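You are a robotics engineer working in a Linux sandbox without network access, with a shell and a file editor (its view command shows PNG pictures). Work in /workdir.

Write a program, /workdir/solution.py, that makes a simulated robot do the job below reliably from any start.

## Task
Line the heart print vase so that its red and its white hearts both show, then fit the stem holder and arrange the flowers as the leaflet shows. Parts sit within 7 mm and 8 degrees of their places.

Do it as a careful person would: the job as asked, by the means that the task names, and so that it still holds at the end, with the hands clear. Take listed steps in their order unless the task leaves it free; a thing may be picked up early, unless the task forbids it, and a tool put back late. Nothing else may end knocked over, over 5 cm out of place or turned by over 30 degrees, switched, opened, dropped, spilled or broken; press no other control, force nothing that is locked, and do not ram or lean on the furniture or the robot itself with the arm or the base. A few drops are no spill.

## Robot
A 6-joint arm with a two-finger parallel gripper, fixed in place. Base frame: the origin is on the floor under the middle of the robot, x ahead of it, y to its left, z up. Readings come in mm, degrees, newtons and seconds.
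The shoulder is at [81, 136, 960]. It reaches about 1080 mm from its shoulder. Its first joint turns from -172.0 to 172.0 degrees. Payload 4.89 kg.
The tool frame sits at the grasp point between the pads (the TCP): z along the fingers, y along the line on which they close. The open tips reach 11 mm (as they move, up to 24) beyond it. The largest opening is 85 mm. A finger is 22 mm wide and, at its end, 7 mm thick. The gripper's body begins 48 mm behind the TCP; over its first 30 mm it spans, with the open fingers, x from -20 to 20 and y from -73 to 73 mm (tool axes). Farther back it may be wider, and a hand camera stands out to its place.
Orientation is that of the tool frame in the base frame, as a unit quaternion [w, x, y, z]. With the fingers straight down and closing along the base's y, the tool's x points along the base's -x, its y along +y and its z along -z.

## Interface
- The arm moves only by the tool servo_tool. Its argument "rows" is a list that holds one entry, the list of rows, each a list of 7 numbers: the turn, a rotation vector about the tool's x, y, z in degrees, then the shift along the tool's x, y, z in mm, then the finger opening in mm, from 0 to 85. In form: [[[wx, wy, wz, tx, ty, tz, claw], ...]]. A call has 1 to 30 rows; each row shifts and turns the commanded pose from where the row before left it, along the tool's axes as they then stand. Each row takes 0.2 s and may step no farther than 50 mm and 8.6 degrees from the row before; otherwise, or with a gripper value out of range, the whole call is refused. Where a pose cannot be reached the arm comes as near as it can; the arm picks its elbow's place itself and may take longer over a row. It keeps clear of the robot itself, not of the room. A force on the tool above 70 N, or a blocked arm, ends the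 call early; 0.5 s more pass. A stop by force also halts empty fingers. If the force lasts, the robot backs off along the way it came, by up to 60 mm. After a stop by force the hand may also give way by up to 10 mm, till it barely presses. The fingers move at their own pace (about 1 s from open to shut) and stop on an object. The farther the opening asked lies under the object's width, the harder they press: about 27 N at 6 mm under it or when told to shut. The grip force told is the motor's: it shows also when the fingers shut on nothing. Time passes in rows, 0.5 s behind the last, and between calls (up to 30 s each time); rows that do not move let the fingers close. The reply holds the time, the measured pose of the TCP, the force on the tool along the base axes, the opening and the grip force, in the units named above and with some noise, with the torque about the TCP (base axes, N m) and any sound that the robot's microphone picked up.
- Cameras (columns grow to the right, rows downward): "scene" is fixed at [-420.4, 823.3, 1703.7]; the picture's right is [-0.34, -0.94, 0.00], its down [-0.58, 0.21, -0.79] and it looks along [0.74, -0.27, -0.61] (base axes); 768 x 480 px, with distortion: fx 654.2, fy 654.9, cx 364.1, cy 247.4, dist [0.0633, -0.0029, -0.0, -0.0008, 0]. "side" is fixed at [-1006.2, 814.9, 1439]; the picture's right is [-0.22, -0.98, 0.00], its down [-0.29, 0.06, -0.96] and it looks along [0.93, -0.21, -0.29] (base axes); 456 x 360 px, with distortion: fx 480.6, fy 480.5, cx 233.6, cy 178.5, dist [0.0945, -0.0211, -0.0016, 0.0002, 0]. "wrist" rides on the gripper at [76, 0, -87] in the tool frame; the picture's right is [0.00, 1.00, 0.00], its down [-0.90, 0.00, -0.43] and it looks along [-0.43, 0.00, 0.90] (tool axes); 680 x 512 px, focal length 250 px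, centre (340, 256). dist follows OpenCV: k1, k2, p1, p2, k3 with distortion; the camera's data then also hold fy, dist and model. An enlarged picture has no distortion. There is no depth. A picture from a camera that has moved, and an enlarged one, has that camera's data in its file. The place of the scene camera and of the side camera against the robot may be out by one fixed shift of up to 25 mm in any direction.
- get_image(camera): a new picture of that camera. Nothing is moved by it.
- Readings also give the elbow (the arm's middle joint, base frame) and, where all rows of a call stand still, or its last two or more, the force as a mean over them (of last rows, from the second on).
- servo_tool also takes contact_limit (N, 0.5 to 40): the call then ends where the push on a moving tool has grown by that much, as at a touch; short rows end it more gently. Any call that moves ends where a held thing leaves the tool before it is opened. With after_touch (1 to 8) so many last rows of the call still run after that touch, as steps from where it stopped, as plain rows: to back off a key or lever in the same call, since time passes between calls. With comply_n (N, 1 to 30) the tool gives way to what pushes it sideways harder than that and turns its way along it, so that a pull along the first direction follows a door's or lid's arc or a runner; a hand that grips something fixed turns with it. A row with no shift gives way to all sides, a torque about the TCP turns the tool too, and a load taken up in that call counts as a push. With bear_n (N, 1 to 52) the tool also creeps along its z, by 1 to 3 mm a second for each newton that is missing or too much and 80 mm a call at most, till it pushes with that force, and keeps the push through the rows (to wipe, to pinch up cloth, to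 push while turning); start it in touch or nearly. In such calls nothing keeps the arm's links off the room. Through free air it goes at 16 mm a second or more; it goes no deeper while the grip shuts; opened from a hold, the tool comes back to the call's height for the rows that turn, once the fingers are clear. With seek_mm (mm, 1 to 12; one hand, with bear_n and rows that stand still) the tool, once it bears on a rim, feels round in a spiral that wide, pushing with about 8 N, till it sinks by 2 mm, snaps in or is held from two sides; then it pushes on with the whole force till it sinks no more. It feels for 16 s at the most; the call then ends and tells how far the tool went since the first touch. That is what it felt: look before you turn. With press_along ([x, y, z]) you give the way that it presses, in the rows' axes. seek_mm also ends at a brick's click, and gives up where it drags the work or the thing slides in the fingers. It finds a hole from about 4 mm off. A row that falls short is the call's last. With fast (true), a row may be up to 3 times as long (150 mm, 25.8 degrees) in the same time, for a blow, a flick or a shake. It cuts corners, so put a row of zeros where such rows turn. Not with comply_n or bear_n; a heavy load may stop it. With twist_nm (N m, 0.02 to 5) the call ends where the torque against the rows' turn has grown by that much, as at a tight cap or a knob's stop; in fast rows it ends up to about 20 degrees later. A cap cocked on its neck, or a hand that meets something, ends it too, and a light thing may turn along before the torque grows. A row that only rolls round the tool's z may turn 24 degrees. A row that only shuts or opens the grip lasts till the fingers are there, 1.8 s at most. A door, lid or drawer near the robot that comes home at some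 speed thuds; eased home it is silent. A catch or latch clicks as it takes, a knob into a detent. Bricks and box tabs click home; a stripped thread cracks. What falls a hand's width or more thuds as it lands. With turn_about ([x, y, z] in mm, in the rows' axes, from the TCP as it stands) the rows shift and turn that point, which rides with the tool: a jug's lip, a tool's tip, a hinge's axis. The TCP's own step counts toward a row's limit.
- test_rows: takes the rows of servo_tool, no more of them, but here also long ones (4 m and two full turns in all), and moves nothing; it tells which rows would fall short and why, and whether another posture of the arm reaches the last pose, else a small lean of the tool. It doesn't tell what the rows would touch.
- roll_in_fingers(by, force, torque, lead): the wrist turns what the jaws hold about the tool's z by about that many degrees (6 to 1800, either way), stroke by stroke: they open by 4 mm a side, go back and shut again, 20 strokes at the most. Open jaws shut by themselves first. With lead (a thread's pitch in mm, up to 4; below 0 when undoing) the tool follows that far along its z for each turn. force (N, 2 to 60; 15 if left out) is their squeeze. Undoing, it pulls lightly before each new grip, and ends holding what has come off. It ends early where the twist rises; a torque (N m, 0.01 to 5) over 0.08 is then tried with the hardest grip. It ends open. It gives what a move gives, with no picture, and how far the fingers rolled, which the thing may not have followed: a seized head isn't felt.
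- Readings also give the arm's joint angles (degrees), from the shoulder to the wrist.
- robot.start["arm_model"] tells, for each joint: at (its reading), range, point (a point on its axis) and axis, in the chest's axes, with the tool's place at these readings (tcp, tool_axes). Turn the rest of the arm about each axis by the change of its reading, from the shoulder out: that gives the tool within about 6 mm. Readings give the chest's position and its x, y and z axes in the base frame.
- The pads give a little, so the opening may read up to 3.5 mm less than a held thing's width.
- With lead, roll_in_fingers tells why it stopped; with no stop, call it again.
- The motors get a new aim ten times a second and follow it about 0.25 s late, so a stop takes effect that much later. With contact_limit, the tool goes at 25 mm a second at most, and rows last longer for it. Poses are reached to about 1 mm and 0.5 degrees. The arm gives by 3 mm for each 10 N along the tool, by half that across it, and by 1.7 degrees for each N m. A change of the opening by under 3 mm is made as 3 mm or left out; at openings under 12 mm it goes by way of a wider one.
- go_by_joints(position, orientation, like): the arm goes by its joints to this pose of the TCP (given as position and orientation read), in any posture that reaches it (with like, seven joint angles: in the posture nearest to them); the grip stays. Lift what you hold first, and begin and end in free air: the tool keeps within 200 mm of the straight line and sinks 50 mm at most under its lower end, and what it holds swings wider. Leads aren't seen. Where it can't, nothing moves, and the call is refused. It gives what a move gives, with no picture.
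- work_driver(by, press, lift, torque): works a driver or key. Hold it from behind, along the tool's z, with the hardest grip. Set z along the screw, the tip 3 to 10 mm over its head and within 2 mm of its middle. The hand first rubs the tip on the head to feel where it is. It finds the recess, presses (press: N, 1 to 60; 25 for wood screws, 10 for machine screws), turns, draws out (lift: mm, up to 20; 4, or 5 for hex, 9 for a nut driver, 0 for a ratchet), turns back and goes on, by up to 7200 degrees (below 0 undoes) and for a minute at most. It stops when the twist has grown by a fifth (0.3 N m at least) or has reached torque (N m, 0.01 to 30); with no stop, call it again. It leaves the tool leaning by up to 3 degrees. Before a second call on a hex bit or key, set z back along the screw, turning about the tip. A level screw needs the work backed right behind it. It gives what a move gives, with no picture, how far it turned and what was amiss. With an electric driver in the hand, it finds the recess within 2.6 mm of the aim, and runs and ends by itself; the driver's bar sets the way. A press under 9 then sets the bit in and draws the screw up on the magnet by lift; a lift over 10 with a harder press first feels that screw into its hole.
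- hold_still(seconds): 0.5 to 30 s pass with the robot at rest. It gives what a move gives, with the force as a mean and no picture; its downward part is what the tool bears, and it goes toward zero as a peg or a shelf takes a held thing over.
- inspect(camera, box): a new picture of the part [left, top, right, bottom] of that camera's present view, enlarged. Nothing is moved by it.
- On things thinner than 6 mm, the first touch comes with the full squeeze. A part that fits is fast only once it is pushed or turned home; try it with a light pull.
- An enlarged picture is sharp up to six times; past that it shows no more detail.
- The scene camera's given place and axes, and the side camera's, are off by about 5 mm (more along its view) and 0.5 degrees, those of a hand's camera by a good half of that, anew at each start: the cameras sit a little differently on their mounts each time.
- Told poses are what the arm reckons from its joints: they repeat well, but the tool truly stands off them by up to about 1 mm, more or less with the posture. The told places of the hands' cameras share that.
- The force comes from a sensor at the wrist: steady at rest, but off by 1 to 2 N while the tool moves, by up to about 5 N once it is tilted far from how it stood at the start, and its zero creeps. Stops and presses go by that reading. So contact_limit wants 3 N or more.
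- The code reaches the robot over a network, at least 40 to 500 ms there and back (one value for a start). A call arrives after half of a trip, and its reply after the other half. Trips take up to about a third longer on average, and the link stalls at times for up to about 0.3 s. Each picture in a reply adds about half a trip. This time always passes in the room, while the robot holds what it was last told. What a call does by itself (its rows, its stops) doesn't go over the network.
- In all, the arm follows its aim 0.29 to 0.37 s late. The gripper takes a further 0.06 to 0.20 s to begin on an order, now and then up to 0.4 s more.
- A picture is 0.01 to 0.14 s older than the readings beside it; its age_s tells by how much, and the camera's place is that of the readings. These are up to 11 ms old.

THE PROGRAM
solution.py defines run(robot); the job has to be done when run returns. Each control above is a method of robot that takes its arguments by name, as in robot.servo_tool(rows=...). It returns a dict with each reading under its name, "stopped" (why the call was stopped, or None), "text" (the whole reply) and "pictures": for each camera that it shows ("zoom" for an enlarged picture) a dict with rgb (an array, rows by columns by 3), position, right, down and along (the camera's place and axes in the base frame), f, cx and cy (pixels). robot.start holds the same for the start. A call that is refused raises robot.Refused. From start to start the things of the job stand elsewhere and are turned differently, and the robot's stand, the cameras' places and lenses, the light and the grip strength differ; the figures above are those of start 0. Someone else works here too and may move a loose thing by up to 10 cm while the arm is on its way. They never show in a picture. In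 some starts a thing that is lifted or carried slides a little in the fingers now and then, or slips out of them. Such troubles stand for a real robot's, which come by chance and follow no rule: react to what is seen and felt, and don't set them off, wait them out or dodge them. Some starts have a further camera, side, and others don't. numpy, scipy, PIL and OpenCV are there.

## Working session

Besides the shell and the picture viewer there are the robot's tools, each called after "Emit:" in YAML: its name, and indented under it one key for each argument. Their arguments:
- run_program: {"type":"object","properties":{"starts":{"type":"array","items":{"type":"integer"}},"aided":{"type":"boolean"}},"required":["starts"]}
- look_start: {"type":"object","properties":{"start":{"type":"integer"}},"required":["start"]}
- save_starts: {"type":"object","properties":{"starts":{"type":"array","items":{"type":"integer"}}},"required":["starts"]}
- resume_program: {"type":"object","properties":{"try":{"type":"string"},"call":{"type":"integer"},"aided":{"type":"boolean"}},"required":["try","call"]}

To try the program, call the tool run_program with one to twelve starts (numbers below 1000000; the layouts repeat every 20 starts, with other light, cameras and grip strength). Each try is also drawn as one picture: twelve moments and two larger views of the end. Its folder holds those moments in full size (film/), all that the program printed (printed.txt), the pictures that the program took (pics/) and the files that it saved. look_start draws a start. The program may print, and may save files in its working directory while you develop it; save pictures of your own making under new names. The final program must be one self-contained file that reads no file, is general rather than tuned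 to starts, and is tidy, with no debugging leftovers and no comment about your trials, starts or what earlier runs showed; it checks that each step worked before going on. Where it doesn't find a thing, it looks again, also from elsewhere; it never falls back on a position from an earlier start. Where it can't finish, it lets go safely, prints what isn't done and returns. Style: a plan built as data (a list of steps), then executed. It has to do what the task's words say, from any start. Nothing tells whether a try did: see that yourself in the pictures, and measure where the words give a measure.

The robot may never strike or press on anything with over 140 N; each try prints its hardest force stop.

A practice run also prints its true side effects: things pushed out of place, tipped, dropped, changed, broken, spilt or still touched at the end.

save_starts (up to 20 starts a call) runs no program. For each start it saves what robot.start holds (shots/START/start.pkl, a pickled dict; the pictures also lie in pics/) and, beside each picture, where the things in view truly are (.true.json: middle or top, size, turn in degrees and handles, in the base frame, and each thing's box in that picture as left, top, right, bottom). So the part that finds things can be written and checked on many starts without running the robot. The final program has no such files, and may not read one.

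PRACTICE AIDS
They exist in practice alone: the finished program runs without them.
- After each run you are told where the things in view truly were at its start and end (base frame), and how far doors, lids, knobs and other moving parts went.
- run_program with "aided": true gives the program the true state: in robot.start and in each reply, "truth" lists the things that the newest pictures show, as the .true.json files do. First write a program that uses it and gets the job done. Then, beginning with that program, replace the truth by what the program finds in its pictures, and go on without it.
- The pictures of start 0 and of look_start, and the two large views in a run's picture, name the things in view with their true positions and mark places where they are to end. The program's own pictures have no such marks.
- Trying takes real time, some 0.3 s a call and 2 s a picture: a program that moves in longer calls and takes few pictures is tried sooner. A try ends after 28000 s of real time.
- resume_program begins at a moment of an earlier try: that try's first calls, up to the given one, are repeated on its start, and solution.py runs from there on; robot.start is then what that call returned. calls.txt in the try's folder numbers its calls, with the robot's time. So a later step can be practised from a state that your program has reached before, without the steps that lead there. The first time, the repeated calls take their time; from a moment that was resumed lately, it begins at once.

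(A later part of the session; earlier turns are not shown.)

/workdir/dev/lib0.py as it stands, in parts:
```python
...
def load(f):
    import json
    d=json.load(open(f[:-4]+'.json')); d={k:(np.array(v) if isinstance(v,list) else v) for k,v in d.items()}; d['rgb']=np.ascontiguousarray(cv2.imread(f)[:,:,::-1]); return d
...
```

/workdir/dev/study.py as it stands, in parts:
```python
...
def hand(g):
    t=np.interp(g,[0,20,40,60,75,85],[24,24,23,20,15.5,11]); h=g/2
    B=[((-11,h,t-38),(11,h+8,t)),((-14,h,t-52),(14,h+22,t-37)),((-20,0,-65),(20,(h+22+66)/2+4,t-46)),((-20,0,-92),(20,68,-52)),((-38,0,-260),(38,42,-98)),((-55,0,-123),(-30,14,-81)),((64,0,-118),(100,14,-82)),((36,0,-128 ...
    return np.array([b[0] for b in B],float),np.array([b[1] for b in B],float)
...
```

View /workdir/v/a.png

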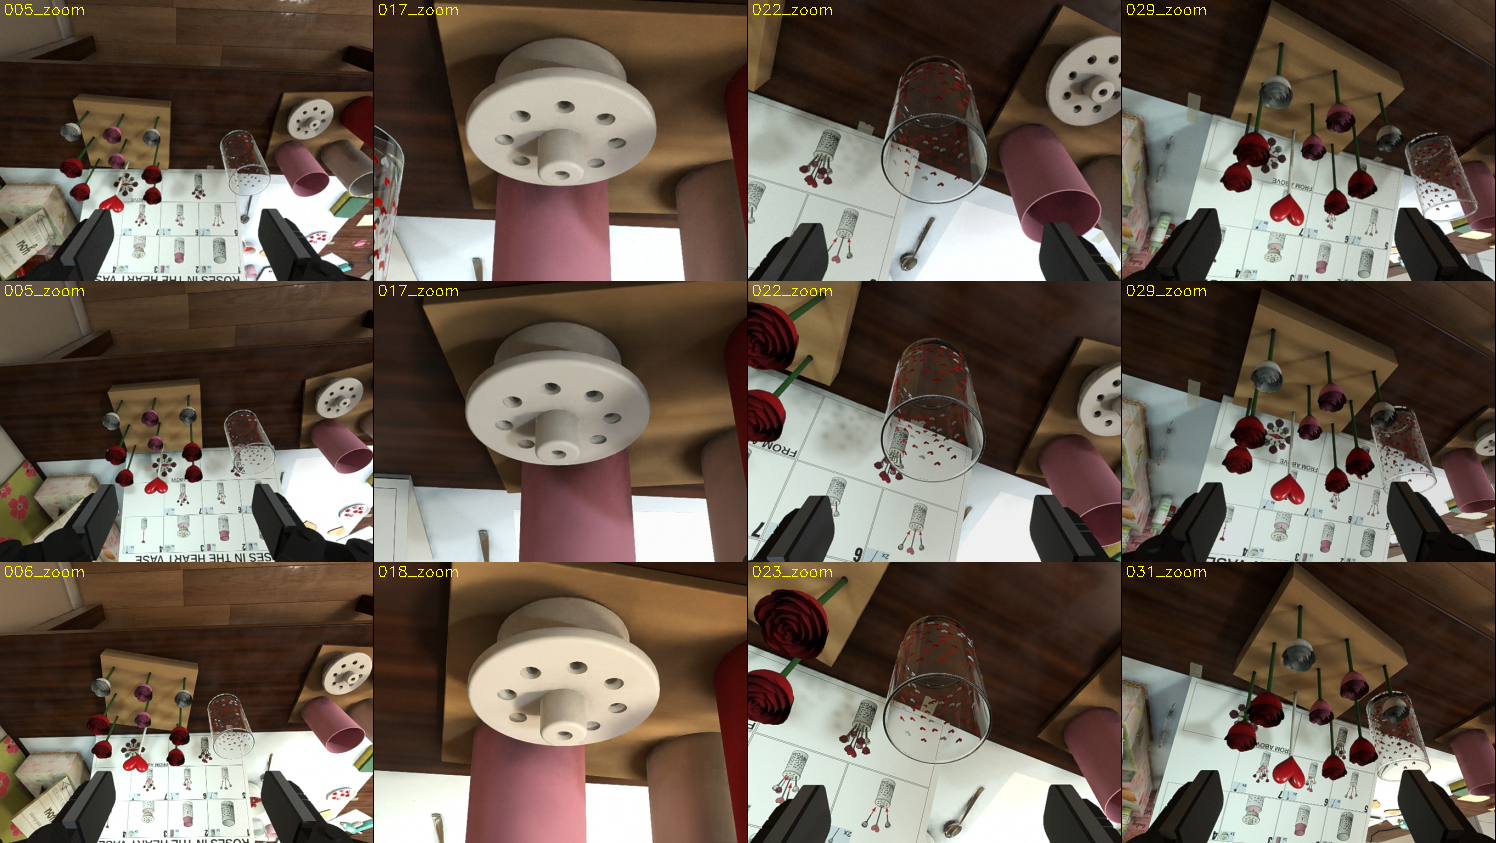

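```bash
mkdir -p /workdir/src; cd /workdir; cat > src/a_base.py <<'E'
"""Lines the heart print vase, fits the stem holder and arranges the flowers.

Everything is measured with the hand camera. Lengths are in mm, angles in degrees.
A pose is a pair (position, 3x3 axes) in the base frame unless it is said to be in
the hand.
"""
import itertools
from dataclasses import dataclass

import cv2
import numpy as np
from scipy import ndimage
from scipy.optimize import least_squares
from scipy.spatial.transform import Rotation

UP = np.array([0.0, 0.0, 1.0])
LEVEL = np.eye(3)

# ---------------------------------------------------------------- the kit

TABLE = 760.0
BOARD_HEIGHT, BLOCK_HEIGHT, BLOCK_FLOOR = 8.0, 40.0, 3.0
VASE_RADIUS, VASE_BORE, VASE_HEIGHT, VASE_FLOOR = 42.5, 39.5, 145.0, 12.0
LINER_RADIUS, LINER_HEIGHT = 37.5, 127.0
# The holder's origin is the middle of its flange's top face.
FLANGE_RADIUS, FLANGE_THICK, PLUG_RADIUS, HOLDER_DEPTH = 46.0, 6.0, 34.5, 36.0
KNOB_RADIUS, KNOB_HEIGHT = 11.0, 20.0
HOLE_RING, HOLE_MOUTH, HOLE_LEAN, HOLE_DEPTH, MIDDLE_DEPTH = 26.0, 4.5, 18.0, 33.0, 52.0
STEM_RADIUS = 2.0


# ---------------------------------------------------------------- geometry

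def unit(v):
    v = np.asarray(v, float)
    return v / np.linalg.norm(v, axis=-1, keepdims=True)


def heading(angle):
    a = np.radians(angle)
    return np.stack([np.cos(a), np.sin(a), 0.0 * a], -1)


def bearing(v):
    return np.degrees(np.arctan2(v[1], v[0]))


def wrap(angle, period=360.0):
    return (angle + period / 2) % period - period / 2


def turn(vector):
    return Rotation.from_rotvec(vector, degrees=True).as_matrix()


def turn_of(axes):
    return Rotation.from_matrix(axes).as_rotvec(degrees=True)


def angle_between(a, b):
    return np.degrees(np.arccos(np.clip(unit(a) @ unit(b), -1, 1)))


def frame(z, x):
    """Axes with the given z, and with x as near to the given one as can be."""
    z = unit(z)
    x = unit(x - z * (z @ x))
    return np.column_stack([x, np.cross(z, x), z])


def leaning(azimuth, tilt, axis=UP):
    """Tool axes that point down `axis`, tilted towards `azimuth`, the camera below."""
    ahead = frame(axis, heading(azimuth))[:, 0]
    t = np.radians(tilt)
    return frame(ahead * np.sin(t) - axis * np.cos(t), -ahead * np.cos(t) - axis * np.sin(t))


def compose(a, b):
    return a[0] + a[1] @ b[0], a[1] @ b[1]


def invert(a):
    return -a[1].T @ a[0], a[1].T


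def shifted(pose, by):
    return pose[0] + by, pose[1]


def placed(pose, points):
    return pose[0] + np.asarray(points) @ pose[1].T


def between(a, b, shares):
    """Positions and axes along the straight way from pose a to pose b."""
    shares = np.asarray(shares)[:, None]
    return a[0] + shares * (b[0] - a[0]), turn(shares * turn_of(b[1] @ a[1].T)) @ a[1]


def circle(radius, z=0.0, count=48):
    return radius * heading(np.arange(count) * 360.0 / count) + z * UP


E
cat > src/b_view.py <<'E'
# ---------------------------------------------------------------- pictures

class View:
    """A picture of the hand camera, with its mounting error taken out."""

    def __init__(self, picture, mount, tool):
        axes = np.column_stack([picture["right"], picture["down"], picture["along"]])
        self.told = np.array(picture["position"], float), Rotation.from_matrix(axes).as_matrix()
        self.tool = tool
        self.f = picture["f"]
        self.centre = np.array([picture["cx"], picture["cy"]]) - 0.5
        self.rgb = cv2.GaussianBlur(np.asarray(picture["rgb"], np.float32), (0, 0), 0.7)
        self.remount(mount)

    def remount(self, mount):
        self.eye, self.axes = compose(self.told, mount)

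    def project(self, points):
        local = (points - self.eye) @ self.axes
        return self.centre + self.f * local[..., :2] / np.maximum(local[..., 2:], 1.0)

    def scale(self, point):
        """Pixels for each mm at a point."""
        return self.f / ((point - self.eye) @ self.axes[:, 2])

    def inside(self, pixels):
        height, width = self.rgb.shape[:2]
        return np.all((pixels > 1) & (pixels < [width - 2, height - 2]), axis=-1)

    def sample(self, pixels, image=None):
        image = self.rgb if image is None else image
        flat = pixels.reshape(-1, pixels.shape[-2], 2).astype(np.float32)
        out = cv2.remap(image, flat, None, cv2.INTER_LINEAR, borderMode=cv2.BORDER_REPLICATE)
        return out.reshape(pixels.shape[:-1] + image.shape[2:])


class Grid:
    """A square of level ground round a point, in which things are searched for."""

    def __init__(self, middle, half, step):
        self.step = step
        ticks = np.arange(-half, half + step / 2, step)
        x, y = np.meshgrid(middle[0] + ticks, middle[1] + ticks)
        self.points = np.stack([x, y, 0 * x], -1)

    def flatten(self, view, z, image=None):
        """The picture laid out on the plane at height z, and where it covers that plane."""
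        pixels = view.project(self.points + z * UP)
        return view.sample(pixels, image), view.inside(pixels)

    def ring_sum(self, field, radius, width, waves):
        """Mean of a complex field round a ring, weighted by exp(-i waves angle)."""
        size = int((radius + 3 * width) / self.step)
        y, x = np.mgrid[-size:size + 1, -size:size + 1] * self.step
        kernel = np.exp(-0.5 * ((np.hypot(x, y) - radius) / width) ** 2)
        kernel = kernel / kernel.sum() * np.exp(-1j * waves * np.arctan2(y, x))

        def correlate(a, b):
            return cv2.filter2D(np.float32(a), -1, np.float32(b), borderType=cv2.BORDER_CONSTANT)

        return (correlate(field.real, kernel.real) - correlate(field.imag, kernel.imag)
                + 1j * (correlate(field.real, kernel.imag) + correlate(field.imag, kernel.real)))

    def peaks(self, score, count, apart):
        """The best separate cells, as (row and column, ground point)."""
        tops = np.argwhere((score == ndimage.maximum_filter(score, int(2 * apart / self.step) | 1))
                           & (score > 0))
        order = np.argsort(-score[tuple(tops.T)])[:count]
        return [(tuple(tops[i]), self.points[tuple(tops[i])]) for i in order]


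def rim_score(grid, view, z, radius):
    """How well edges follow a level circle of this radius and height, about each cell."""
    flat, seen = grid.flatten(view, z)
    flat = np.log(flat + 25)
    slope = cv2.Sobel(flat, -1, 1, 0) + 1j * cv2.Sobel(flat, -1, 0, 1)
    field = (slope ** 2).mean(-1) * seen
    field /= np.abs(field) + 0.05
    return grid.ring_sum(field, radius, max(1.2, grid.step), 2).real


def outline(view, pose, cloud, count):
    """Points and tangents along the outline of a convex body, in the body's frame."""
    pixels = view.project(placed(pose, cloud))
    order = cv2.convexHull(pixels.astype(np.float32), returnPoints=False)[:, 0]
    order = np.append(order, order[0])
    along = np.append(0, np.cumsum(np.linalg.norm(np.diff(pixels[order], axis=0), axis=1)))
    stations = np.linspace(0, along[-1], count, endpoint=False)
    side = np.searchsorted(along, stations, "right") - 1
    sides = cloud[order[side + 1]] - cloud[order[side]]
    share = (stations - along[side]) / (along[side + 1] - along[side])
    return cloud[order[side]] + share[:, None] * sides, unit(sides)


def ring_edge(radius, centre, count):
    points = circle(radius, 0, count)
    return points + centre, unit(np.cross(UP, points))


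def join_edges(edges):
    return tuple(np.concatenate(column) for column in zip(*edges))


def match_edges(view, pose, edges, reach):
    """For each model point the nearest clear edge across it, within `reach` mm.

    Gives the points, the edges' pixels, the normals, and which points found an edge.
    """
    points, tangents = edges
    pixels = view.project(placed(pose, points))
    keep = view.inside(pixels)
    points, pixels = points[keep], pixels[keep]
    if len(points) == 0:
        return points, pixels, pixels, np.zeros(0, bool)
    along = unit(view.project(placed(pose, points + 0.2 * tangents[keep])) - pixels)
    normals = along[:, ::-1] * [1, -1]
    span = max(2.5, reach * view.scale(pose[0]))
    steps = np.arange(-span - 1, span + 1.01, 0.5)
    line = pixels[:, None] + steps[:, None] * normals[:, None]
    profile = np.log(sum(view.sample(line + k * along[:, None]) for k in (-1.2, 0, 1.2)) / 3 + 30)
    strength = np.linalg.norm(profile[:, 4:] - profile[:, :-4], axis=-1)
    steps = steps[2:-2]
    middle = strength[:, 1:-1]
    crest = (middle >= strength[:, :-2]) & (middle > strength[:, 2:]) & (middle > 0.035)
    worth = crest * np.minimum(middle, 0.2) * np.exp(-(steps[1:-1] / span) ** 2)
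    rows, best = np.arange(len(points)), worth.argmax(1) + 1
    a, b, c = (strength[rows, best + k] for k in (-1, 0, 1))
    offset = steps[best] + 0.25 * np.clip((a - c) / np.minimum(a - 2 * b + c, -1e-6), -1, 1)
    return points, pixels + offset[:, None] * normals, normals, worth.max(1) > 0


def misfit(view, pose, match):
    """Distances in mm between matched edges and the model."""
    points, pixels, normals, found = match
    gaps = ((view.project(placed(pose, points)) - pixels) * normals).sum(1)
    return gaps[found] / view.scale(pose[0])


def moved(pose, delta):
    return pose[0] + delta[:3], turn(delta[3:]) @ pose[1]


def fit(views, model, pose, slack, reaches=(4, 2.5, 1.5, 1, 0.7)):
    """Fits a model's edges to pictures.

    `slack` is how far the pose may be expected to be off: three shifts, three turns.
    Gives the pose and the share of the model's points that lie on an edge.
    """
    slack, delta = np.asarray(slack, float), np.zeros(6)
    for reach in reaches:
        now = moved(pose, delta * slack)
        matches = [match_edges(v, now, model(v, now), reach) for v in views]

        def residuals(d):
            trial = moved(pose, d * slack)
            gaps = np.concatenate([misfit(v, trial, m) for v, m in zip(views, matches)])
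            return np.append(np.sign(gaps) * np.sqrt(np.log1p((4 * gaps / reach) ** 2)), d)

        delta = least_squares(residuals, delta, max_nfev=12).x
    pose = moved(pose, delta * slack)
    good = sum((np.abs(misfit(v, pose, m)) < max(0.4, 0.8 / v.scale(pose[0]))).sum()
               for v, m in zip(views, matches))
    return pose, good / max(60, sum(len(m[0]) for m in matches))


E
cat > src/c_parts.py <<'E'
# ---------------------------------------------------------------- vase, liner and holder

def vase_edges(view, pose):
    """The vase's origin is the middle of its rim."""
    return join_edges([ring_edge(VASE_RADIUS, 0 * UP, 90), ring_edge(VASE_BORE, 0 * UP, 90)])


def liner_edges(view, pose):
    """The liner's origin is the middle of its upper rim."""
    cloud = np.vstack([circle(LINER_RADIUS, 0, 90), circle(LINER_RADIUS, -LINER_HEIGHT, 90)])
    return join_edges([outline(view, pose, cloud, 160), ring_edge(LINER_RADIUS, 0 * UP, 60)])


def holder_edges(view, pose):
    flange = np.vstack([circle(FLANGE_RADIUS - inset, z, 72)
                        for inset, z in ((2, 0), (0.6, -0.6), (0, -2), (0, -FLANGE_THICK))])
    mouths = join_edges([ring_edge(HOLE_MOUTH, centre, 16) for centre in circle(HOLE_RING, 0, 8)])
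    knob = np.vstack([circle(KNOB_RADIUS + 1, 0, 24), circle(KNOB_RADIUS + 1, KNOB_HEIGHT, 24)])
    cover = cv2.convexHull(view.project(placed(pose, knob)).astype(np.float32))
    clear = np.array([cv2.pointPolygonTest(cover, tuple(pixel), False) < 0
                      for pixel in view.project(placed(pose, mouths[0]))])
    return join_edges([(mouths[0][clear], mouths[1][clear]), outline(view, pose, flange, 72),
                       ring_edge(HOLE_MOUTH, KNOB_HEIGHT * UP, 16)])


def hole_pattern(grid, view, z):
    """Strength and phase of a ring of eight dark holes about each cell."""
    grey = view.rgb.mean(2)
    size = int(13 * view.scale(grid.points.mean((0, 1)) + z * UP)) | 1
    around = cv2.morphologyEx(grey, cv2.MORPH_CLOSE,
                              cv2.getStructuringElement(cv2.MORPH_ELLIPSE, (size, size)))
    dark, seen = grid.flatten(view, z, np.minimum((around - grey) / (around + 20), 0.3))
    return grid.ring_sum(dark * seen + 0j, HOLE_RING, 2.5, 8)


def holder_guesses(grid, views, z, count):
    holes = sum(hole_pattern(grid, v, z) for v in views)
    rim = sum(rim_score(grid, v, z - 2, FLANGE_RADIUS) for v in views)
    score = np.abs(holes) * ndimage.maximum_filter(np.maximum(rim, 0), int(4 / grid.step) | 1)
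    return [(point + z * UP, turn(UP * -np.degrees(np.angle(holes[cell])) / 8))
            for cell, point in grid.peaks(score, count, 30)]


def rim_guesses(grid, views, z, radius, count):
    score = sum(rim_score(grid, v, z, radius) for v in views)
    return [(point + z * UP, LEVEL) for _, point in grid.peaks(score, count, 25)]


def calibrate(views, holder):
    """The camera's mounting error and the holder's pose, from several views of the holder."""
    apart = [fit([v], holder_edges, holder_guesses(Grid(holder[0], 70, 0.7), [v], holder[0][2], 1)[0],
                 (5, 5, 5, 1, 1, 5))[0] for v in views]
    matches = []
    for view, pose in zip(views, apart):
        steps = np.round(turn_of(holder[1] @ pose[1].T)[2] / 45)
        pose = pose[0], pose[1] @ turn(45 * steps * UP)
        matches.append(match_edges(view, pose, holder_edges(view, pose), 0.7))

    def unpack(x):
        return (x[:3], turn(x[3:6])), (holder[0] + x[6:9], turn(x[9] * UP) @ holder[1])

    def residuals(x):
        mount, pose = unpack(x)
        for view in views:
            view.remount(mount)
        gaps = np.concatenate([misfit(v, pose, m) for v, m in zip(views, matches)])
        return np.concatenate([0.1 * gaps / 0.4, x[:3] / 3, x[3:6] / 0.3, [x[8] / 3]])

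    best = least_squares(residuals, np.zeros(10), loss="soft_l1")
    return *unpack(best.x), np.median(np.abs(residuals(best.x)[:-7])) * 4


E
cat > dev/ld.py <<'E'
import glob,pickle,sys,time
import numpy as np
np.set_printoptions(precision=2, suppress=True, linewidth=170)
def src(g,pat='src/[a-e]_*.py'):
    for f in sorted(glob.glob('/workdir/'+pat)): exec(compile(open(f).read(),f,'exec'),g)
def datasets():
    for f in sorted(glob.glob('/workdir/runs/013_*/data.pkl')):
        d=pickle.load(open(f,'rb')); d['name']=f.split('/')[-2]; yield d
def tr(d,n): return [t for k,t in d['truth'].items() if k[0]==n]
NOM=(np.zeros(3),np.eye(3))
E
cat > dev/t3.py <<'E'
from ld import *; src(globals())
for d in datasets():
    t0=time.time()
    S=[View(d[f's{i}']['pic'],NOM,None) for i in range(3)]
    g=Grid(np.array([550,620,0]),450,2.)
    H=np.array(tr(d,'stem holder')[0]['centre']); 
    hg=holder_guesses(g,S,804,3)
    print(d['name'],'holder',[(p-H)[:2] for p,R in hg][:2],wrap(bearing(hg[0][1][:,0])-tr(d,'stem holder')[0]['yaw'],45).round(1))
    V=[View(d[f'h{i}']['pic'],NOM,None) for i in range(4)]
    m,h,e=calibrate(V,hg[0]); print('  mount',m[0],turn_of(m[1]),'holder',h[0]-[H[0],H[1],804],wrap(bearing(h[1][:,0])-tr(d,'stem holder')[0]['yaw'],45).round(1),'res',e.round(2))
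    print('  ',[(lambda r:(r[0][0]-h[0],round(r[1],2)))(fit([v],holder_edges,h,(3,3,3,.01,.01,3))) for v in V])
    for v in S: v.remount(m)
    Vs=np.array(tr(d,'heart print vase')[0]['centre']); L=np.array(tr(d,'pink card liner')[0]['centre'])
    print('  vase',[(p-Vs)[:2] for p,R in rim_guesses(g,S,905,41,4)],'liner',[(p-L)[:2] for p,R in rim_guesses(g,S,895,37,4)],round(time.time()-t0,1))
    d['mount']=m; pickle.dump(m,open(f"/workdir/runs/{d['name']}/mount.pkl",'wb'))
E
cd dev; python3 t3.py | sed 's/array//g; s/np.float64//g'
```

```text
013_start20 holder [([ 1., -3.]), ([ 439., -203.])] 0.1
  mount [ 0.09  1.21 -0.97] [-0.04  0.07  0.01] holder [ 0.4  -0.11 -0.03] 0.0 res 0.18
   [(([ 0.09, -0.05, -0.11]), (0.67)), (([-0.13,  0.28, -0.63]), (0.62)), (([ 0.13,  0.07, -0.11]), (0.64)), (([ 0.02, -0.03,  0.19]), (0.62))]
  vase [([-1., -1.]), ([105., -77.]), ([-141.,  163.]), ([ 111., -117.])] liner [([ 1., -3.]), ([ 139., -169.]), ([ -55., -161.]), ([-163.,   -3.])] 1.3
013_start22 holder [([-3.,  0.]), ([ 447., -172.])] 0.1
  mount [0.05 1.11 3.37] [ 0.02 -0.02 -0.01] holder [-0.13 -0.1   0.33] 0.1 res 0.16
   [(([-0.18,  0.01,  0.31]), (0.68)), (([-0.06, -0.19,  0.36]), (0.59)), (([ 0.12, -0.32,  0.5 ]), (0.59)), (([-0.49, -0.81,  0.76]), (0.63))]
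  vase [([-1.,  1.]), ([-99.,  99.]), ([105., -87.]), ([ 191., -165.])] liner [([ 0., -1.]), ([-94.,  81.]), ([ -88., -129.]), ([-164.,    1.])] 1.2
013_start23 holder [([-4.,  3.]), ([202., -35.])] -0.4
  mount [-1.43  0.21  0.52] [ 0.02 -0.09 -0.03] holder [-1.15  0.27  0.97] -0.6 res 0.17
   [(([ 0.14,  0.17, -0.31]), (0.71)), (([-0.1 ,  0.11, -0.19]), (0.64)), (([ 0.06, -0.32,  0.45]), (0.66)), (([-0.08, -0.53,  0.44]), (0.66))]
  vase [([0., 0.]), ([  90., -100.]), ([304., 134.]), ([-232.,  -28.])] liner [([0., 0.]), ([-80.,  94.]), ([-162.,   24.]), ([-102., -116.])] 1.2
013_start26 holder [([ 3., -8.]), ([ 417., -182.])] 0.5
  mount [ 1.13  2.84 -4.34] [-0.06  0.08  0.02] holder [ 0.41 -0.8  -0.41] 0.4 res 0.19
   [(([ 0.25,  0.08, -0.33]), (0.67)), (([-0.07,  0.25, -0.97]), (0.61)), (([-0.08,  0.68, -0.75]), (0.65)), (([ 0.38,  0.07, -0.03]), (0.67))]
  vase [([1., 0.]), ([-201.,   16.]), ([-145.,  158.]), ([ 129., -126.])] liner [([ 1., -5.]), ([ -69., -151.]), ([-161.,  -29.]), ([ -41., -175.])] 1.2
013_start29 holder [([-6., -1.]), ([ 440., -199.])] -0.2
  mount [-0.91  2.08  4.12] [-0.07 -0.02 -0.01] holder [-0.58 -0.06  0.49] -0.1 res 0.15
   [(([-0.09, -0.08,  0.26]), (0.69)), (([-0.12, -0.14,  0.3 ]), (0.64)), (([ 0.28, -0.37,  0.54]), (0.64)), (([-0.31, -0.04,  0.2 ]), (0.65))]
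  vase [([0., 2.]), ([-162.,  166.]), ([120., -86.]), ([-230.,  122.])] liner [([ 0., -2.]), ([ -88., -128.]), ([ -58., -152.]), ([-162.,   22.])] 1.2
013_start30 holder [([ 0., -1.]), ([ 448., -163.])] -0.2
  mount [-0.13  1.84 -0.49] [-0.05 -0.01 -0.01] holder [0.54 0.64 0.79] -0.3 res 0.17
   [(([ 0.12,  0.08, -0.23]), (0.7)), (([-0.11,  0.05, -0.42]), (0.61)), (([ 0.02,  0.16, -0.23]), (0.63)), (([-0.05, -0.38,  0.4 ]), (0.61))]
  vase [([3., 0.]), ([ 167., -126.]), ([123., -90.]), ([-171.,  -18.])] liner [([ 2., -1.]), ([ -88., -121.]), ([ -58., -145.]), ([-160.,   23.])] 1.2
013_start33 holder [([-3., -3.]), ([ 191., -129.])] -0.2
  mount [-0.24  1.1   6.06] [-0.08  0.01 -0.02] holder [-0.16 -0.18 -0.2 ] -0.8 res 0.19
   [(([-0.49, -0.2 ,  0.75]), (0.66)), (([-0.11, -0.24,  0.37]), (0.59)), (([ 0.27, -0.42,  0.37]), (0.61)), (([-0.09, -0.54,  0.43]), (0.6))]
  vase [([ 0., -1.]), ([-136.,  171.]), ([-292.,  187.]), ([-224.,  261.])] liner [([ 0., -4.]), ([-164.,    2.]), ([-90.,  78.]), ([-118., -128.])] 1.2
013_start37 holder [([-5., -1.]), ([ 479., -215.])] -0.3
  mount [-1.72  3.33  1.45] [-0.04 -0.15 -0.05] holder [-0.38 -0.06  0.16] -0.2 res 0.19
   [(([ 0.09,  0.28, -0.24]), (0.68)), (([-0.15, -0.14,  0.01]), (0.61)), (([ 0.16, -0.4 ,  0.63]), (0.64)), (([ 0.23, -0.11, -0.01]), (0.65))]
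  vase [([-1.,  2.]), ([-99., 146.]), ([-79.,  26.]), ([ 193., -136.])] liner [([-1.,  1.]), ([-157.,   49.]), ([ -95., -119.]), ([ -67., -139.])] 1.2
```

```bash
cd /workdir && ls -la . src dev runs | head -120
```

```text
.:
total 48
drwxr-xr-x  9 agent agent 4096 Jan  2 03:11 .
drwxr-xr-x 22 root  root  4096 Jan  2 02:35 ..
drwxr-xr-x  2 agent agent 4096 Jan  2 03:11 dev
drwxr-xr-x  2 agent agent 4096 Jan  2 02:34 pics
drwxr-xr-x 19 agent agent 4096 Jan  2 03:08 runs
drwxr-xr-x 22 agent agent 4096 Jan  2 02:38 shots
-rw-r--r--  1 agent agent 5714 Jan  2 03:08 solution.py
drwxr-xr-x  2 agent agent 4096 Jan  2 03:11 src
drwxr-xr-x  3 agent agent 4096 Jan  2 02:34 start0
drwxr-xr-x  2 agent agent 4096 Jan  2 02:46 v

dev:
total 56
drwxr-xr-x 2 agent agent 4096 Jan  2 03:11 .
drwxr-xr-x 9 agent agent 4096 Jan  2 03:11 ..
-rw-r--r-- 1 agent agent  906 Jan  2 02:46 e1.py
-rw-r--r-- 1 agent agent 2638 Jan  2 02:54 e2.py
-rw-r--r-- 1 agent agent 1306 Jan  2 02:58 e3.py
-rw-r--r-- 1 agent agent 1948 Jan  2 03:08 e4.py
-rw-r--r-- 1 agent agent 1284 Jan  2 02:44 kin.py
-rw-r--r-- 1 agent agent  479 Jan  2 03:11 ld.py
-rw-r--r-- 1 agent agent 3766 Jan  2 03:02 lib0.py
-rw-r--r-- 1 agent agent  613 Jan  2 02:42 mont.py
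-rw-r--r-- 1 agent agent 2504 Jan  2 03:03 study.py
-rw-r--r-- 1 agent agent  515 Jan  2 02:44 t1.py
-rw-r--r-- 1 agent agent  796 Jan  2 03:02 t2.py
-rw-r--r-- 1 agent agent 1107 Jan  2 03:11 t3.py

runs:
total 76
drwxr-xr-x 19 agent agent 4096 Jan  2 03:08 .
drwxr-xr-x  9 agent agent 4096 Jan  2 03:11 ..
drwxr-xr-x  4 agent agent 4096 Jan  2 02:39 002_start8
drwxr-xr-x  4 agent agent 4096 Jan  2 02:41 003_start8
drwxr-xr-x  4 agent agent 4096 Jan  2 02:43 004_start8
drwxr-xr-x  4 agent agent 4096 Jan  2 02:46 005_start8
drwxr-xr-x  4 agent agent 4096 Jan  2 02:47 006_start8
drwxr-xr-x  4 agent agent 4096 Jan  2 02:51 007_start8
drwxr-xr-x  4 agent agent 4096 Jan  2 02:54 008_start8
drwxr-xr-x  4 agent agent 4096 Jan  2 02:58 009_start8
drwxr-xr-x  4 agent agent 4096 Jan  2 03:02 010_start8
drwxr-xr-x  4 agent agent 4096 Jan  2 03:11 013_start20
drwxr-xr-x  4 agent agent 4096 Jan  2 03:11 013_start22
drwxr-xr-x  4 agent agent 4096 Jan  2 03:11 013_start23
drwxr-xr-x  4 agent agent 4096 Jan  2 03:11 013_start26
drwxr-xr-x  4 agent agent 4096 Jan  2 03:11 013_start29
drwxr-xr-x  4 agent agent 4096 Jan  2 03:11 013_start30
drwxr-xr-x  4 agent agent 4096 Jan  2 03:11 013_start33
drwxr-xr-x  4 agent agent 4096 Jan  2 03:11 013_start37

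src:
total 24
drwxr-xr-x 2 agent agent 4096 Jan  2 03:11 .
drwxr-xr-x 9 agent agent 4096 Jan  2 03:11 ..
-rw-r--r-- 1 agent agent 2837 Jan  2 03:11 a_base.py
-rw-r--r-- 1 agent agent 7384 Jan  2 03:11 b_view.py
-rw-r--r-- 1 agent agent 3509 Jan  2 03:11 c_parts.py
```

```bash
cd /workdir && cat src/a_base.py src/b_view.py src/c_parts.py
```

```text
"""Lines the heart print vase, fits the stem holder and arranges the flowers.

Everything is measured with the hand camera. Lengths are in mm, angles in degrees.
A pose is a pair (position, 3x3 axes) in the base frame unless it is said to be in
the hand.
"""
import itertools
from dataclasses import dataclass

import cv2
import numpy as np
from scipy import ndimage
from scipy.optimize import least_squares
from scipy.spatial.transform import Rotation

UP = np.array([0.0, 0.0, 1.0])
LEVEL = np.eye(3)

# ---------------------------------------------------------------- the kit

TABLE = 760.0
BOARD_HEIGHT, BLOCK_HEIGHT, BLOCK_FLOOR = 8.0, 40.0, 3.0
VASE_RADIUS, VASE_BORE, VASE_HEIGHT, VASE_FLOOR = 42.5, 39.5, 145.0, 12.0
LINER_RADIUS, LINER_HEIGHT = 37.5, 127.0
# The holder's origin is the middle of its flange's top face.
FLANGE_RADIUS, FLANGE_THICK, PLUG_RADIUS, HOLDER_DEPTH = 46.0, 6.0, 34.5, 36.0
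KNOB_RADIUS, KNOB_HEIGHT = 11.0, 20.0
HOLE_RING, HOLE_MOUTH, HOLE_LEAN, HOLE_DEPTH, MIDDLE_DEPTH = 26.0, 4.5, 18.0, 33.0, 52.0
STEM_RADIUS = 2.0


# ---------------------------------------------------------------- geometry

def unit(v):
    v = np.asarray(v, float)
    return v / np.linalg.norm(v, axis=-1, keepdims=True)


def heading(angle):
    a = np.radians(angle)
    return np.stack([np.cos(a), np.sin(a), 0.0 * a], -1)


def bearing(v):
    return np.degrees(np.arctan2(v[1], v[0]))


def wrap(angle, period=360.0):
    return (angle + period / 2) % period - period / 2


def turn(vector):
    return Rotation.from_rotvec(vector, degrees=True).as_matrix()


def turn_of(axes):
    return Rotation.from_matrix(axes).as_rotvec(degrees=True)


def angle_between(a, b):
    return np.degrees(np.arccos(np.clip(unit(a) @ unit(b), -1, 1)))


def frame(z, x):
    """Axes with the given z, and with x as near to the given one as can be."""
    z = unit(z)
    x = unit(x - z * (z @ x))
    return np.column_stack([x, np.cross(z, x), z])


def leaning(azimuth, tilt, axis=UP):
    """Tool axes that point down `axis`, tilted towards `azimuth`, the camera below."""
    ahead = frame(axis, heading(azimuth))[:, 0]
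    t = np.radians(tilt)
    return frame(ahead * np.sin(t) - axis * np.cos(t), -ahead * np.cos(t) - axis * np.sin(t))


def compose(a, b):
    return a[0] + a[1] @ b[0], a[1] @ b[1]


def invert(a):
    return -a[1].T @ a[0], a[1].T


def shifted(pose, by):
    return pose[0] + by, pose[1]


def placed(pose, points):
    return pose[0] + np.asarray(points) @ pose[1].T


def between(a, b, shares):
    """Positions and axes along the straight way from pose a to pose b."""
    shares = np.asarray(shares)[:, None]
    return a[0] + shares * (b[0] - a[0]), turn(shares * turn_of(b[1] @ a[1].T)) @ a[1]


def circle(radius, z=0.0, count=48):
    return radius * heading(np.arange(count) * 360.0 / count) + z * UP


# ---------------------------------------------------------------- pictures

class View:
    """A picture of the hand camera, with its mounting error taken out."""

    def __init__(self, picture, mount, tool):
        axes = np.column_stack([picture["right"], picture["down"], picture["along"]])
        self.told = np.array(picture["position"], float), Rotation.from_matrix(axes).as_matrix()
        self.tool = tool
        self.f = picture["f"]
        self.centre = np.array([picture["cx"], picture["cy"]]) - 0.5
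        self.rgb = cv2.GaussianBlur(np.asarray(picture["rgb"], np.float32), (0, 0), 0.7)
        self.remount(mount)

    def remount(self, mount):
        self.eye, self.axes = compose(self.told, mount)

    def project(self, points):
        local = (points - self.eye) @ self.axes
        return self.centre + self.f * local[..., :2] / np.maximum(local[..., 2:], 1.0)

    def scale(self, point):
        """Pixels for each mm at a point."""
        return self.f / ((point - self.eye) @ self.axes[:, 2])

    def inside(self, pixels):
        height, width = self.rgb.shape[:2]
        return np.all((pixels > 1) & (pixels < [width - 2, height - 2]), axis=-1)

    def sample(self, pixels, image=None):
        image = self.rgb if image is None else image
        flat = pixels.reshape(-1, pixels.shape[-2], 2).astype(np.float32)
        out = cv2.remap(image, flat, None, cv2.INTER_LINEAR, borderMode=cv2.BORDER_REPLICATE)
        return out.reshape(pixels.shape[:-1] + image.shape[2:])


class Grid:
    """A square of level ground round a point, in which things are searched for."""

    def __init__(self, middle, half, step):
        self.step = step
        ticks = np.arange(-half, half + step / 2, step)
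        x, y = np.meshgrid(middle[0] + ticks, middle[1] + ticks)
        self.points = np.stack([x, y, 0 * x], -1)

    def flatten(self, view, z, image=None):
        """The picture laid out on the plane at height z, and where it covers that plane."""
        pixels = view.project(self.points + z * UP)
        return view.sample(pixels, image), view.inside(pixels)

    def ring_sum(self, field, radius, width, waves):
        """Mean of a complex field round a ring, weighted by exp(-i waves angle)."""
        size = int((radius + 3 * width) / self.step)
        y, x = np.mgrid[-size:size + 1, -size:size + 1] * self.step
        kernel = np.exp(-0.5 * ((np.hypot(x, y) - radius) / width) ** 2)
        kernel = kernel / kernel.sum() * np.exp(-1j * waves * np.arctan2(y, x))

        def correlate(a, b):
            return cv2.filter2D(np.float32(a), -1, np.float32(b), borderType=cv2.BORDER_CONSTANT)

        return (correlate(field.real, kernel.real) - correlate(field.imag, kernel.imag)
                + 1j * (correlate(field.real, kernel.imag) + correlate(field.imag, kernel.real)))

    def peaks(self, score, count, apart):
        """The best separate cells, as (row and column, ground point)."""
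        tops = np.argwhere((score == ndimage.maximum_filter(score, int(2 * apart / self.step) | 1))
                           & (score > 0))
        order = np.argsort(-score[tuple(tops.T)])[:count]
        return [(tuple(tops[i]), self.points[tuple(tops[i])]) for i in order]


def rim_score(grid, view, z, radius):
    """How well edges follow a level circle of this radius and height, about each cell."""
    flat, seen = grid.flatten(view, z)
    flat = np.log(flat + 25)
    slope = cv2.Sobel(flat, -1, 1, 0) + 1j * cv2.Sobel(flat, -1, 0, 1)
    field = (slope ** 2).mean(-1) * seen
    field /= np.abs(field) + 0.05
    return grid.ring_sum(field, radius, max(1.2, grid.step), 2).real


def outline(view, pose, cloud, count):
    """Points and tangents along the outline of a convex body, in the body's frame."""
    pixels = view.project(placed(pose, cloud))
    order = cv2.convexHull(pixels.astype(np.float32), returnPoints=False)[:, 0]
    order = np.append(order, order[0])
    along = np.append(0, np.cumsum(np.linalg.norm(np.diff(pixels[order], axis=0), axis=1)))
    stations = np.linspace(0, along[-1], count, endpoint=False)
    side = np.searchsorted(along, stations, "right") - 1
    sides = cloud[order[side + 1]] - cloud[order[side]]
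    share = (stations - along[side]) / (along[side + 1] - along[side])
    return cloud[order[side]] + share[:, None] * sides, unit(sides)


def ring_edge(radius, centre, count):
    points = circle(radius, 0, count)
    return points + centre, unit(np.cross(UP, points))


def join_edges(edges):
    return tuple(np.concatenate(column) for column in zip(*edges))


def match_edges(view, pose, edges, reach):
    """For each model point the nearest clear edge across it, within `reach` mm.

    Gives the points, the edges' pixels, the normals, and which points found an edge.
    """
    points, tangents = edges
    pixels = view.project(placed(pose, points))
    keep = view.inside(pixels)
    points, pixels = points[keep], pixels[keep]
    if len(points) == 0:
        return points, pixels, pixels, np.zeros(0, bool)
    along = unit(view.project(placed(pose, points + 0.2 * tangents[keep])) - pixels)
    normals = along[:, ::-1] * [1, -1]
    span = max(2.5, reach * view.scale(pose[0]))
    steps = np.arange(-span - 1, span + 1.01, 0.5)
    line = pixels[:, None] + steps[:, None] * normals[:, None]
    profile = np.log(sum(view.sample(line + k * along[:, None]) for k in (-1.2, 0, 1.2)) / 3 + 30)
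    strength = np.linalg.norm(profile[:, 4:] - profile[:, :-4], axis=-1)
    steps = steps[2:-2]
    middle = strength[:, 1:-1]
    crest = (middle >= strength[:, :-2]) & (middle > strength[:, 2:]) & (middle > 0.035)
    worth = crest * np.minimum(middle, 0.2) * np.exp(-(steps[1:-1] / span) ** 2)
    rows, best = np.arange(len(points)), worth.argmax(1) + 1
    a, b, c = (strength[rows, best + k] for k in (-1, 0, 1))
    offset = steps[best] + 0.25 * np.clip((a - c) / np.minimum(a - 2 * b + c, -1e-6), -1, 1)
    return points, pixels + offset[:, None] * normals, normals, worth.max(1) > 0


def misfit(view, pose, match):
    """Distances in mm between matched edges and the model."""
    points, pixels, normals, found = match
    gaps = ((view.project(placed(pose, points)) - pixels) * normals).sum(1)
    return gaps[found] / view.scale(pose[0])


def moved(pose, delta):
    return pose[0] + delta[:3], turn(delta[3:]) @ pose[1]


def fit(views, model, pose, slack, reaches=(4, 2.5, 1.5, 1, 0.7)):
    """Fits a model's edges to pictures.

    `slack` is how far the pose may be expected to be off: three shifts, three turns.
    Gives the pose and the share of the model's points that lie on an edge.
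    """
    slack, delta = np.asarray(slack, float), np.zeros(6)
    for reach in reaches:
        now = moved(pose, delta * slack)
        matches = [match_edges(v, now, model(v, now), reach) for v in views]

        def residuals(d):
            trial = moved(pose, d * slack)
            gaps = np.concatenate([misfit(v, trial, m) for v, m in zip(views, matches)])
            return np.append(np.sign(gaps) * np.sqrt(np.log1p((4 * gaps / reach) ** 2)), d)

        delta = least_squares(residuals, delta, max_nfev=12).x
    pose = moved(pose, delta * slack)
    good = sum((np.abs(misfit(v, pose, m)) < max(0.4, 0.8 / v.scale(pose[0]))).sum()
               for v, m in zip(views, matches))
    return pose, good / max(60, sum(len(m[0]) for m in matches))


# ---------------------------------------------------------------- vase, liner and holder

def vase_edges(view, pose):
    """The vase's origin is the middle of its rim."""
    return join_edges([ring_edge(VASE_RADIUS, 0 * UP, 90), ring_edge(VASE_BORE, 0 * UP, 90)])


def liner_edges(view, pose):
    """The liner's origin is the middle of its upper rim."""
    cloud = np.vstack([circle(LINER_RADIUS, 0, 90), circle(LINER_RADIUS, -LINER_HEIGHT, 90)])
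    return join_edges([outline(view, pose, cloud, 160), ring_edge(LINER_RADIUS, 0 * UP, 60)])


def holder_edges(view, pose):
    flange = np.vstack([circle(FLANGE_RADIUS - inset, z, 72)
                        for inset, z in ((2, 0), (0.6, -0.6), (0, -2), (0, -FLANGE_THICK))])
    mouths = join_edges([ring_edge(HOLE_MOUTH, centre, 16) for centre in circle(HOLE_RING, 0, 8)])
    knob = np.vstack([circle(KNOB_RADIUS + 1, 0, 24), circle(KNOB_RADIUS + 1, KNOB_HEIGHT, 24)])
    cover = cv2.convexHull(view.project(placed(pose, knob)).astype(np.float32))
    clear = np.array([cv2.pointPolygonTest(cover, tuple(pixel), False) < 0
                      for pixel in view.project(placed(pose, mouths[0]))])
    return join_edges([(mouths[0][clear], mouths[1][clear]), outline(view, pose, flange, 72),
                       ring_edge(HOLE_MOUTH, KNOB_HEIGHT * UP, 16)])


def hole_pattern(grid, view, z):
    """Strength and phase of a ring of eight dark holes about each cell."""
    grey = view.rgb.mean(2)
    size = int(13 * view.scale(grid.points.mean((0, 1)) + z * UP)) | 1
    around = cv2.morphologyEx(grey, cv2.MORPH_CLOSE,
                              cv2.getStructuringElement(cv2.MORPH_ELLIPSE, (size, size)))
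    dark, seen = grid.flatten(view, z, np.minimum((around - grey) / (around + 20), 0.3))
    return grid.ring_sum(dark * seen + 0j, HOLE_RING, 2.5, 8)


def holder_guesses(grid, views, z, count):
    holes = sum(hole_pattern(grid, v, z) for v in views)
    rim = sum(rim_score(grid, v, z - 2, FLANGE_RADIUS) for v in views)
    score = np.abs(holes) * ndimage.maximum_filter(np.maximum(rim, 0), int(4 / grid.step) | 1)
    return [(point + z * UP, turn(UP * -np.degrees(np.angle(holes[cell])) / 8))
            for cell, point in grid.peaks(score, count, 30)]


def rim_guesses(grid, views, z, radius, count):
    score = sum(rim_score(grid, v, z, radius) for v in views)
    return [(point + z * UP, LEVEL) for _, point in grid.peaks(score, count, 25)]


def calibrate(views, holder):
    """The camera's mounting error and the holder's pose, from several views of the holder."""
    apart = [fit([v], holder_edges, holder_guesses(Grid(holder[0], 70, 0.7), [v], holder[0][2], 1)[0],
                 (5, 5, 5, 1, 1, 5))[0] for v in views]
    matches = []
    for view, pose in zip(views, apart):
        steps = np.round(turn_of(holder[1] @ pose[1].T)[2] / 45)
        pose = pose[0], pose[1] @ turn(45 * steps * UP)
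        matches.append(match_edges(view, pose, holder_edges(view, pose), 0.7))

    def unpack(x):
        return (x[:3], turn(x[3:6])), (holder[0] + x[6:9], turn(x[9] * UP) @ holder[1])

    def residuals(x):
        mount, pose = unpack(x)
        for view in views:
            view.remount(mount)
        gaps = np.concatenate([misfit(v, pose, m) for v, m in zip(views, matches)])
        return np.concatenate([0.1 * gaps / 0.4, x[:3] / 3, x[3:6] / 0.3, [x[8] / 3]])

    best = least_squares(residuals, np.zeros(10), loss="soft_l1")
    return *unpack(best.x), np.median(np.abs(residuals(best.x)[:-7])) * 4
```

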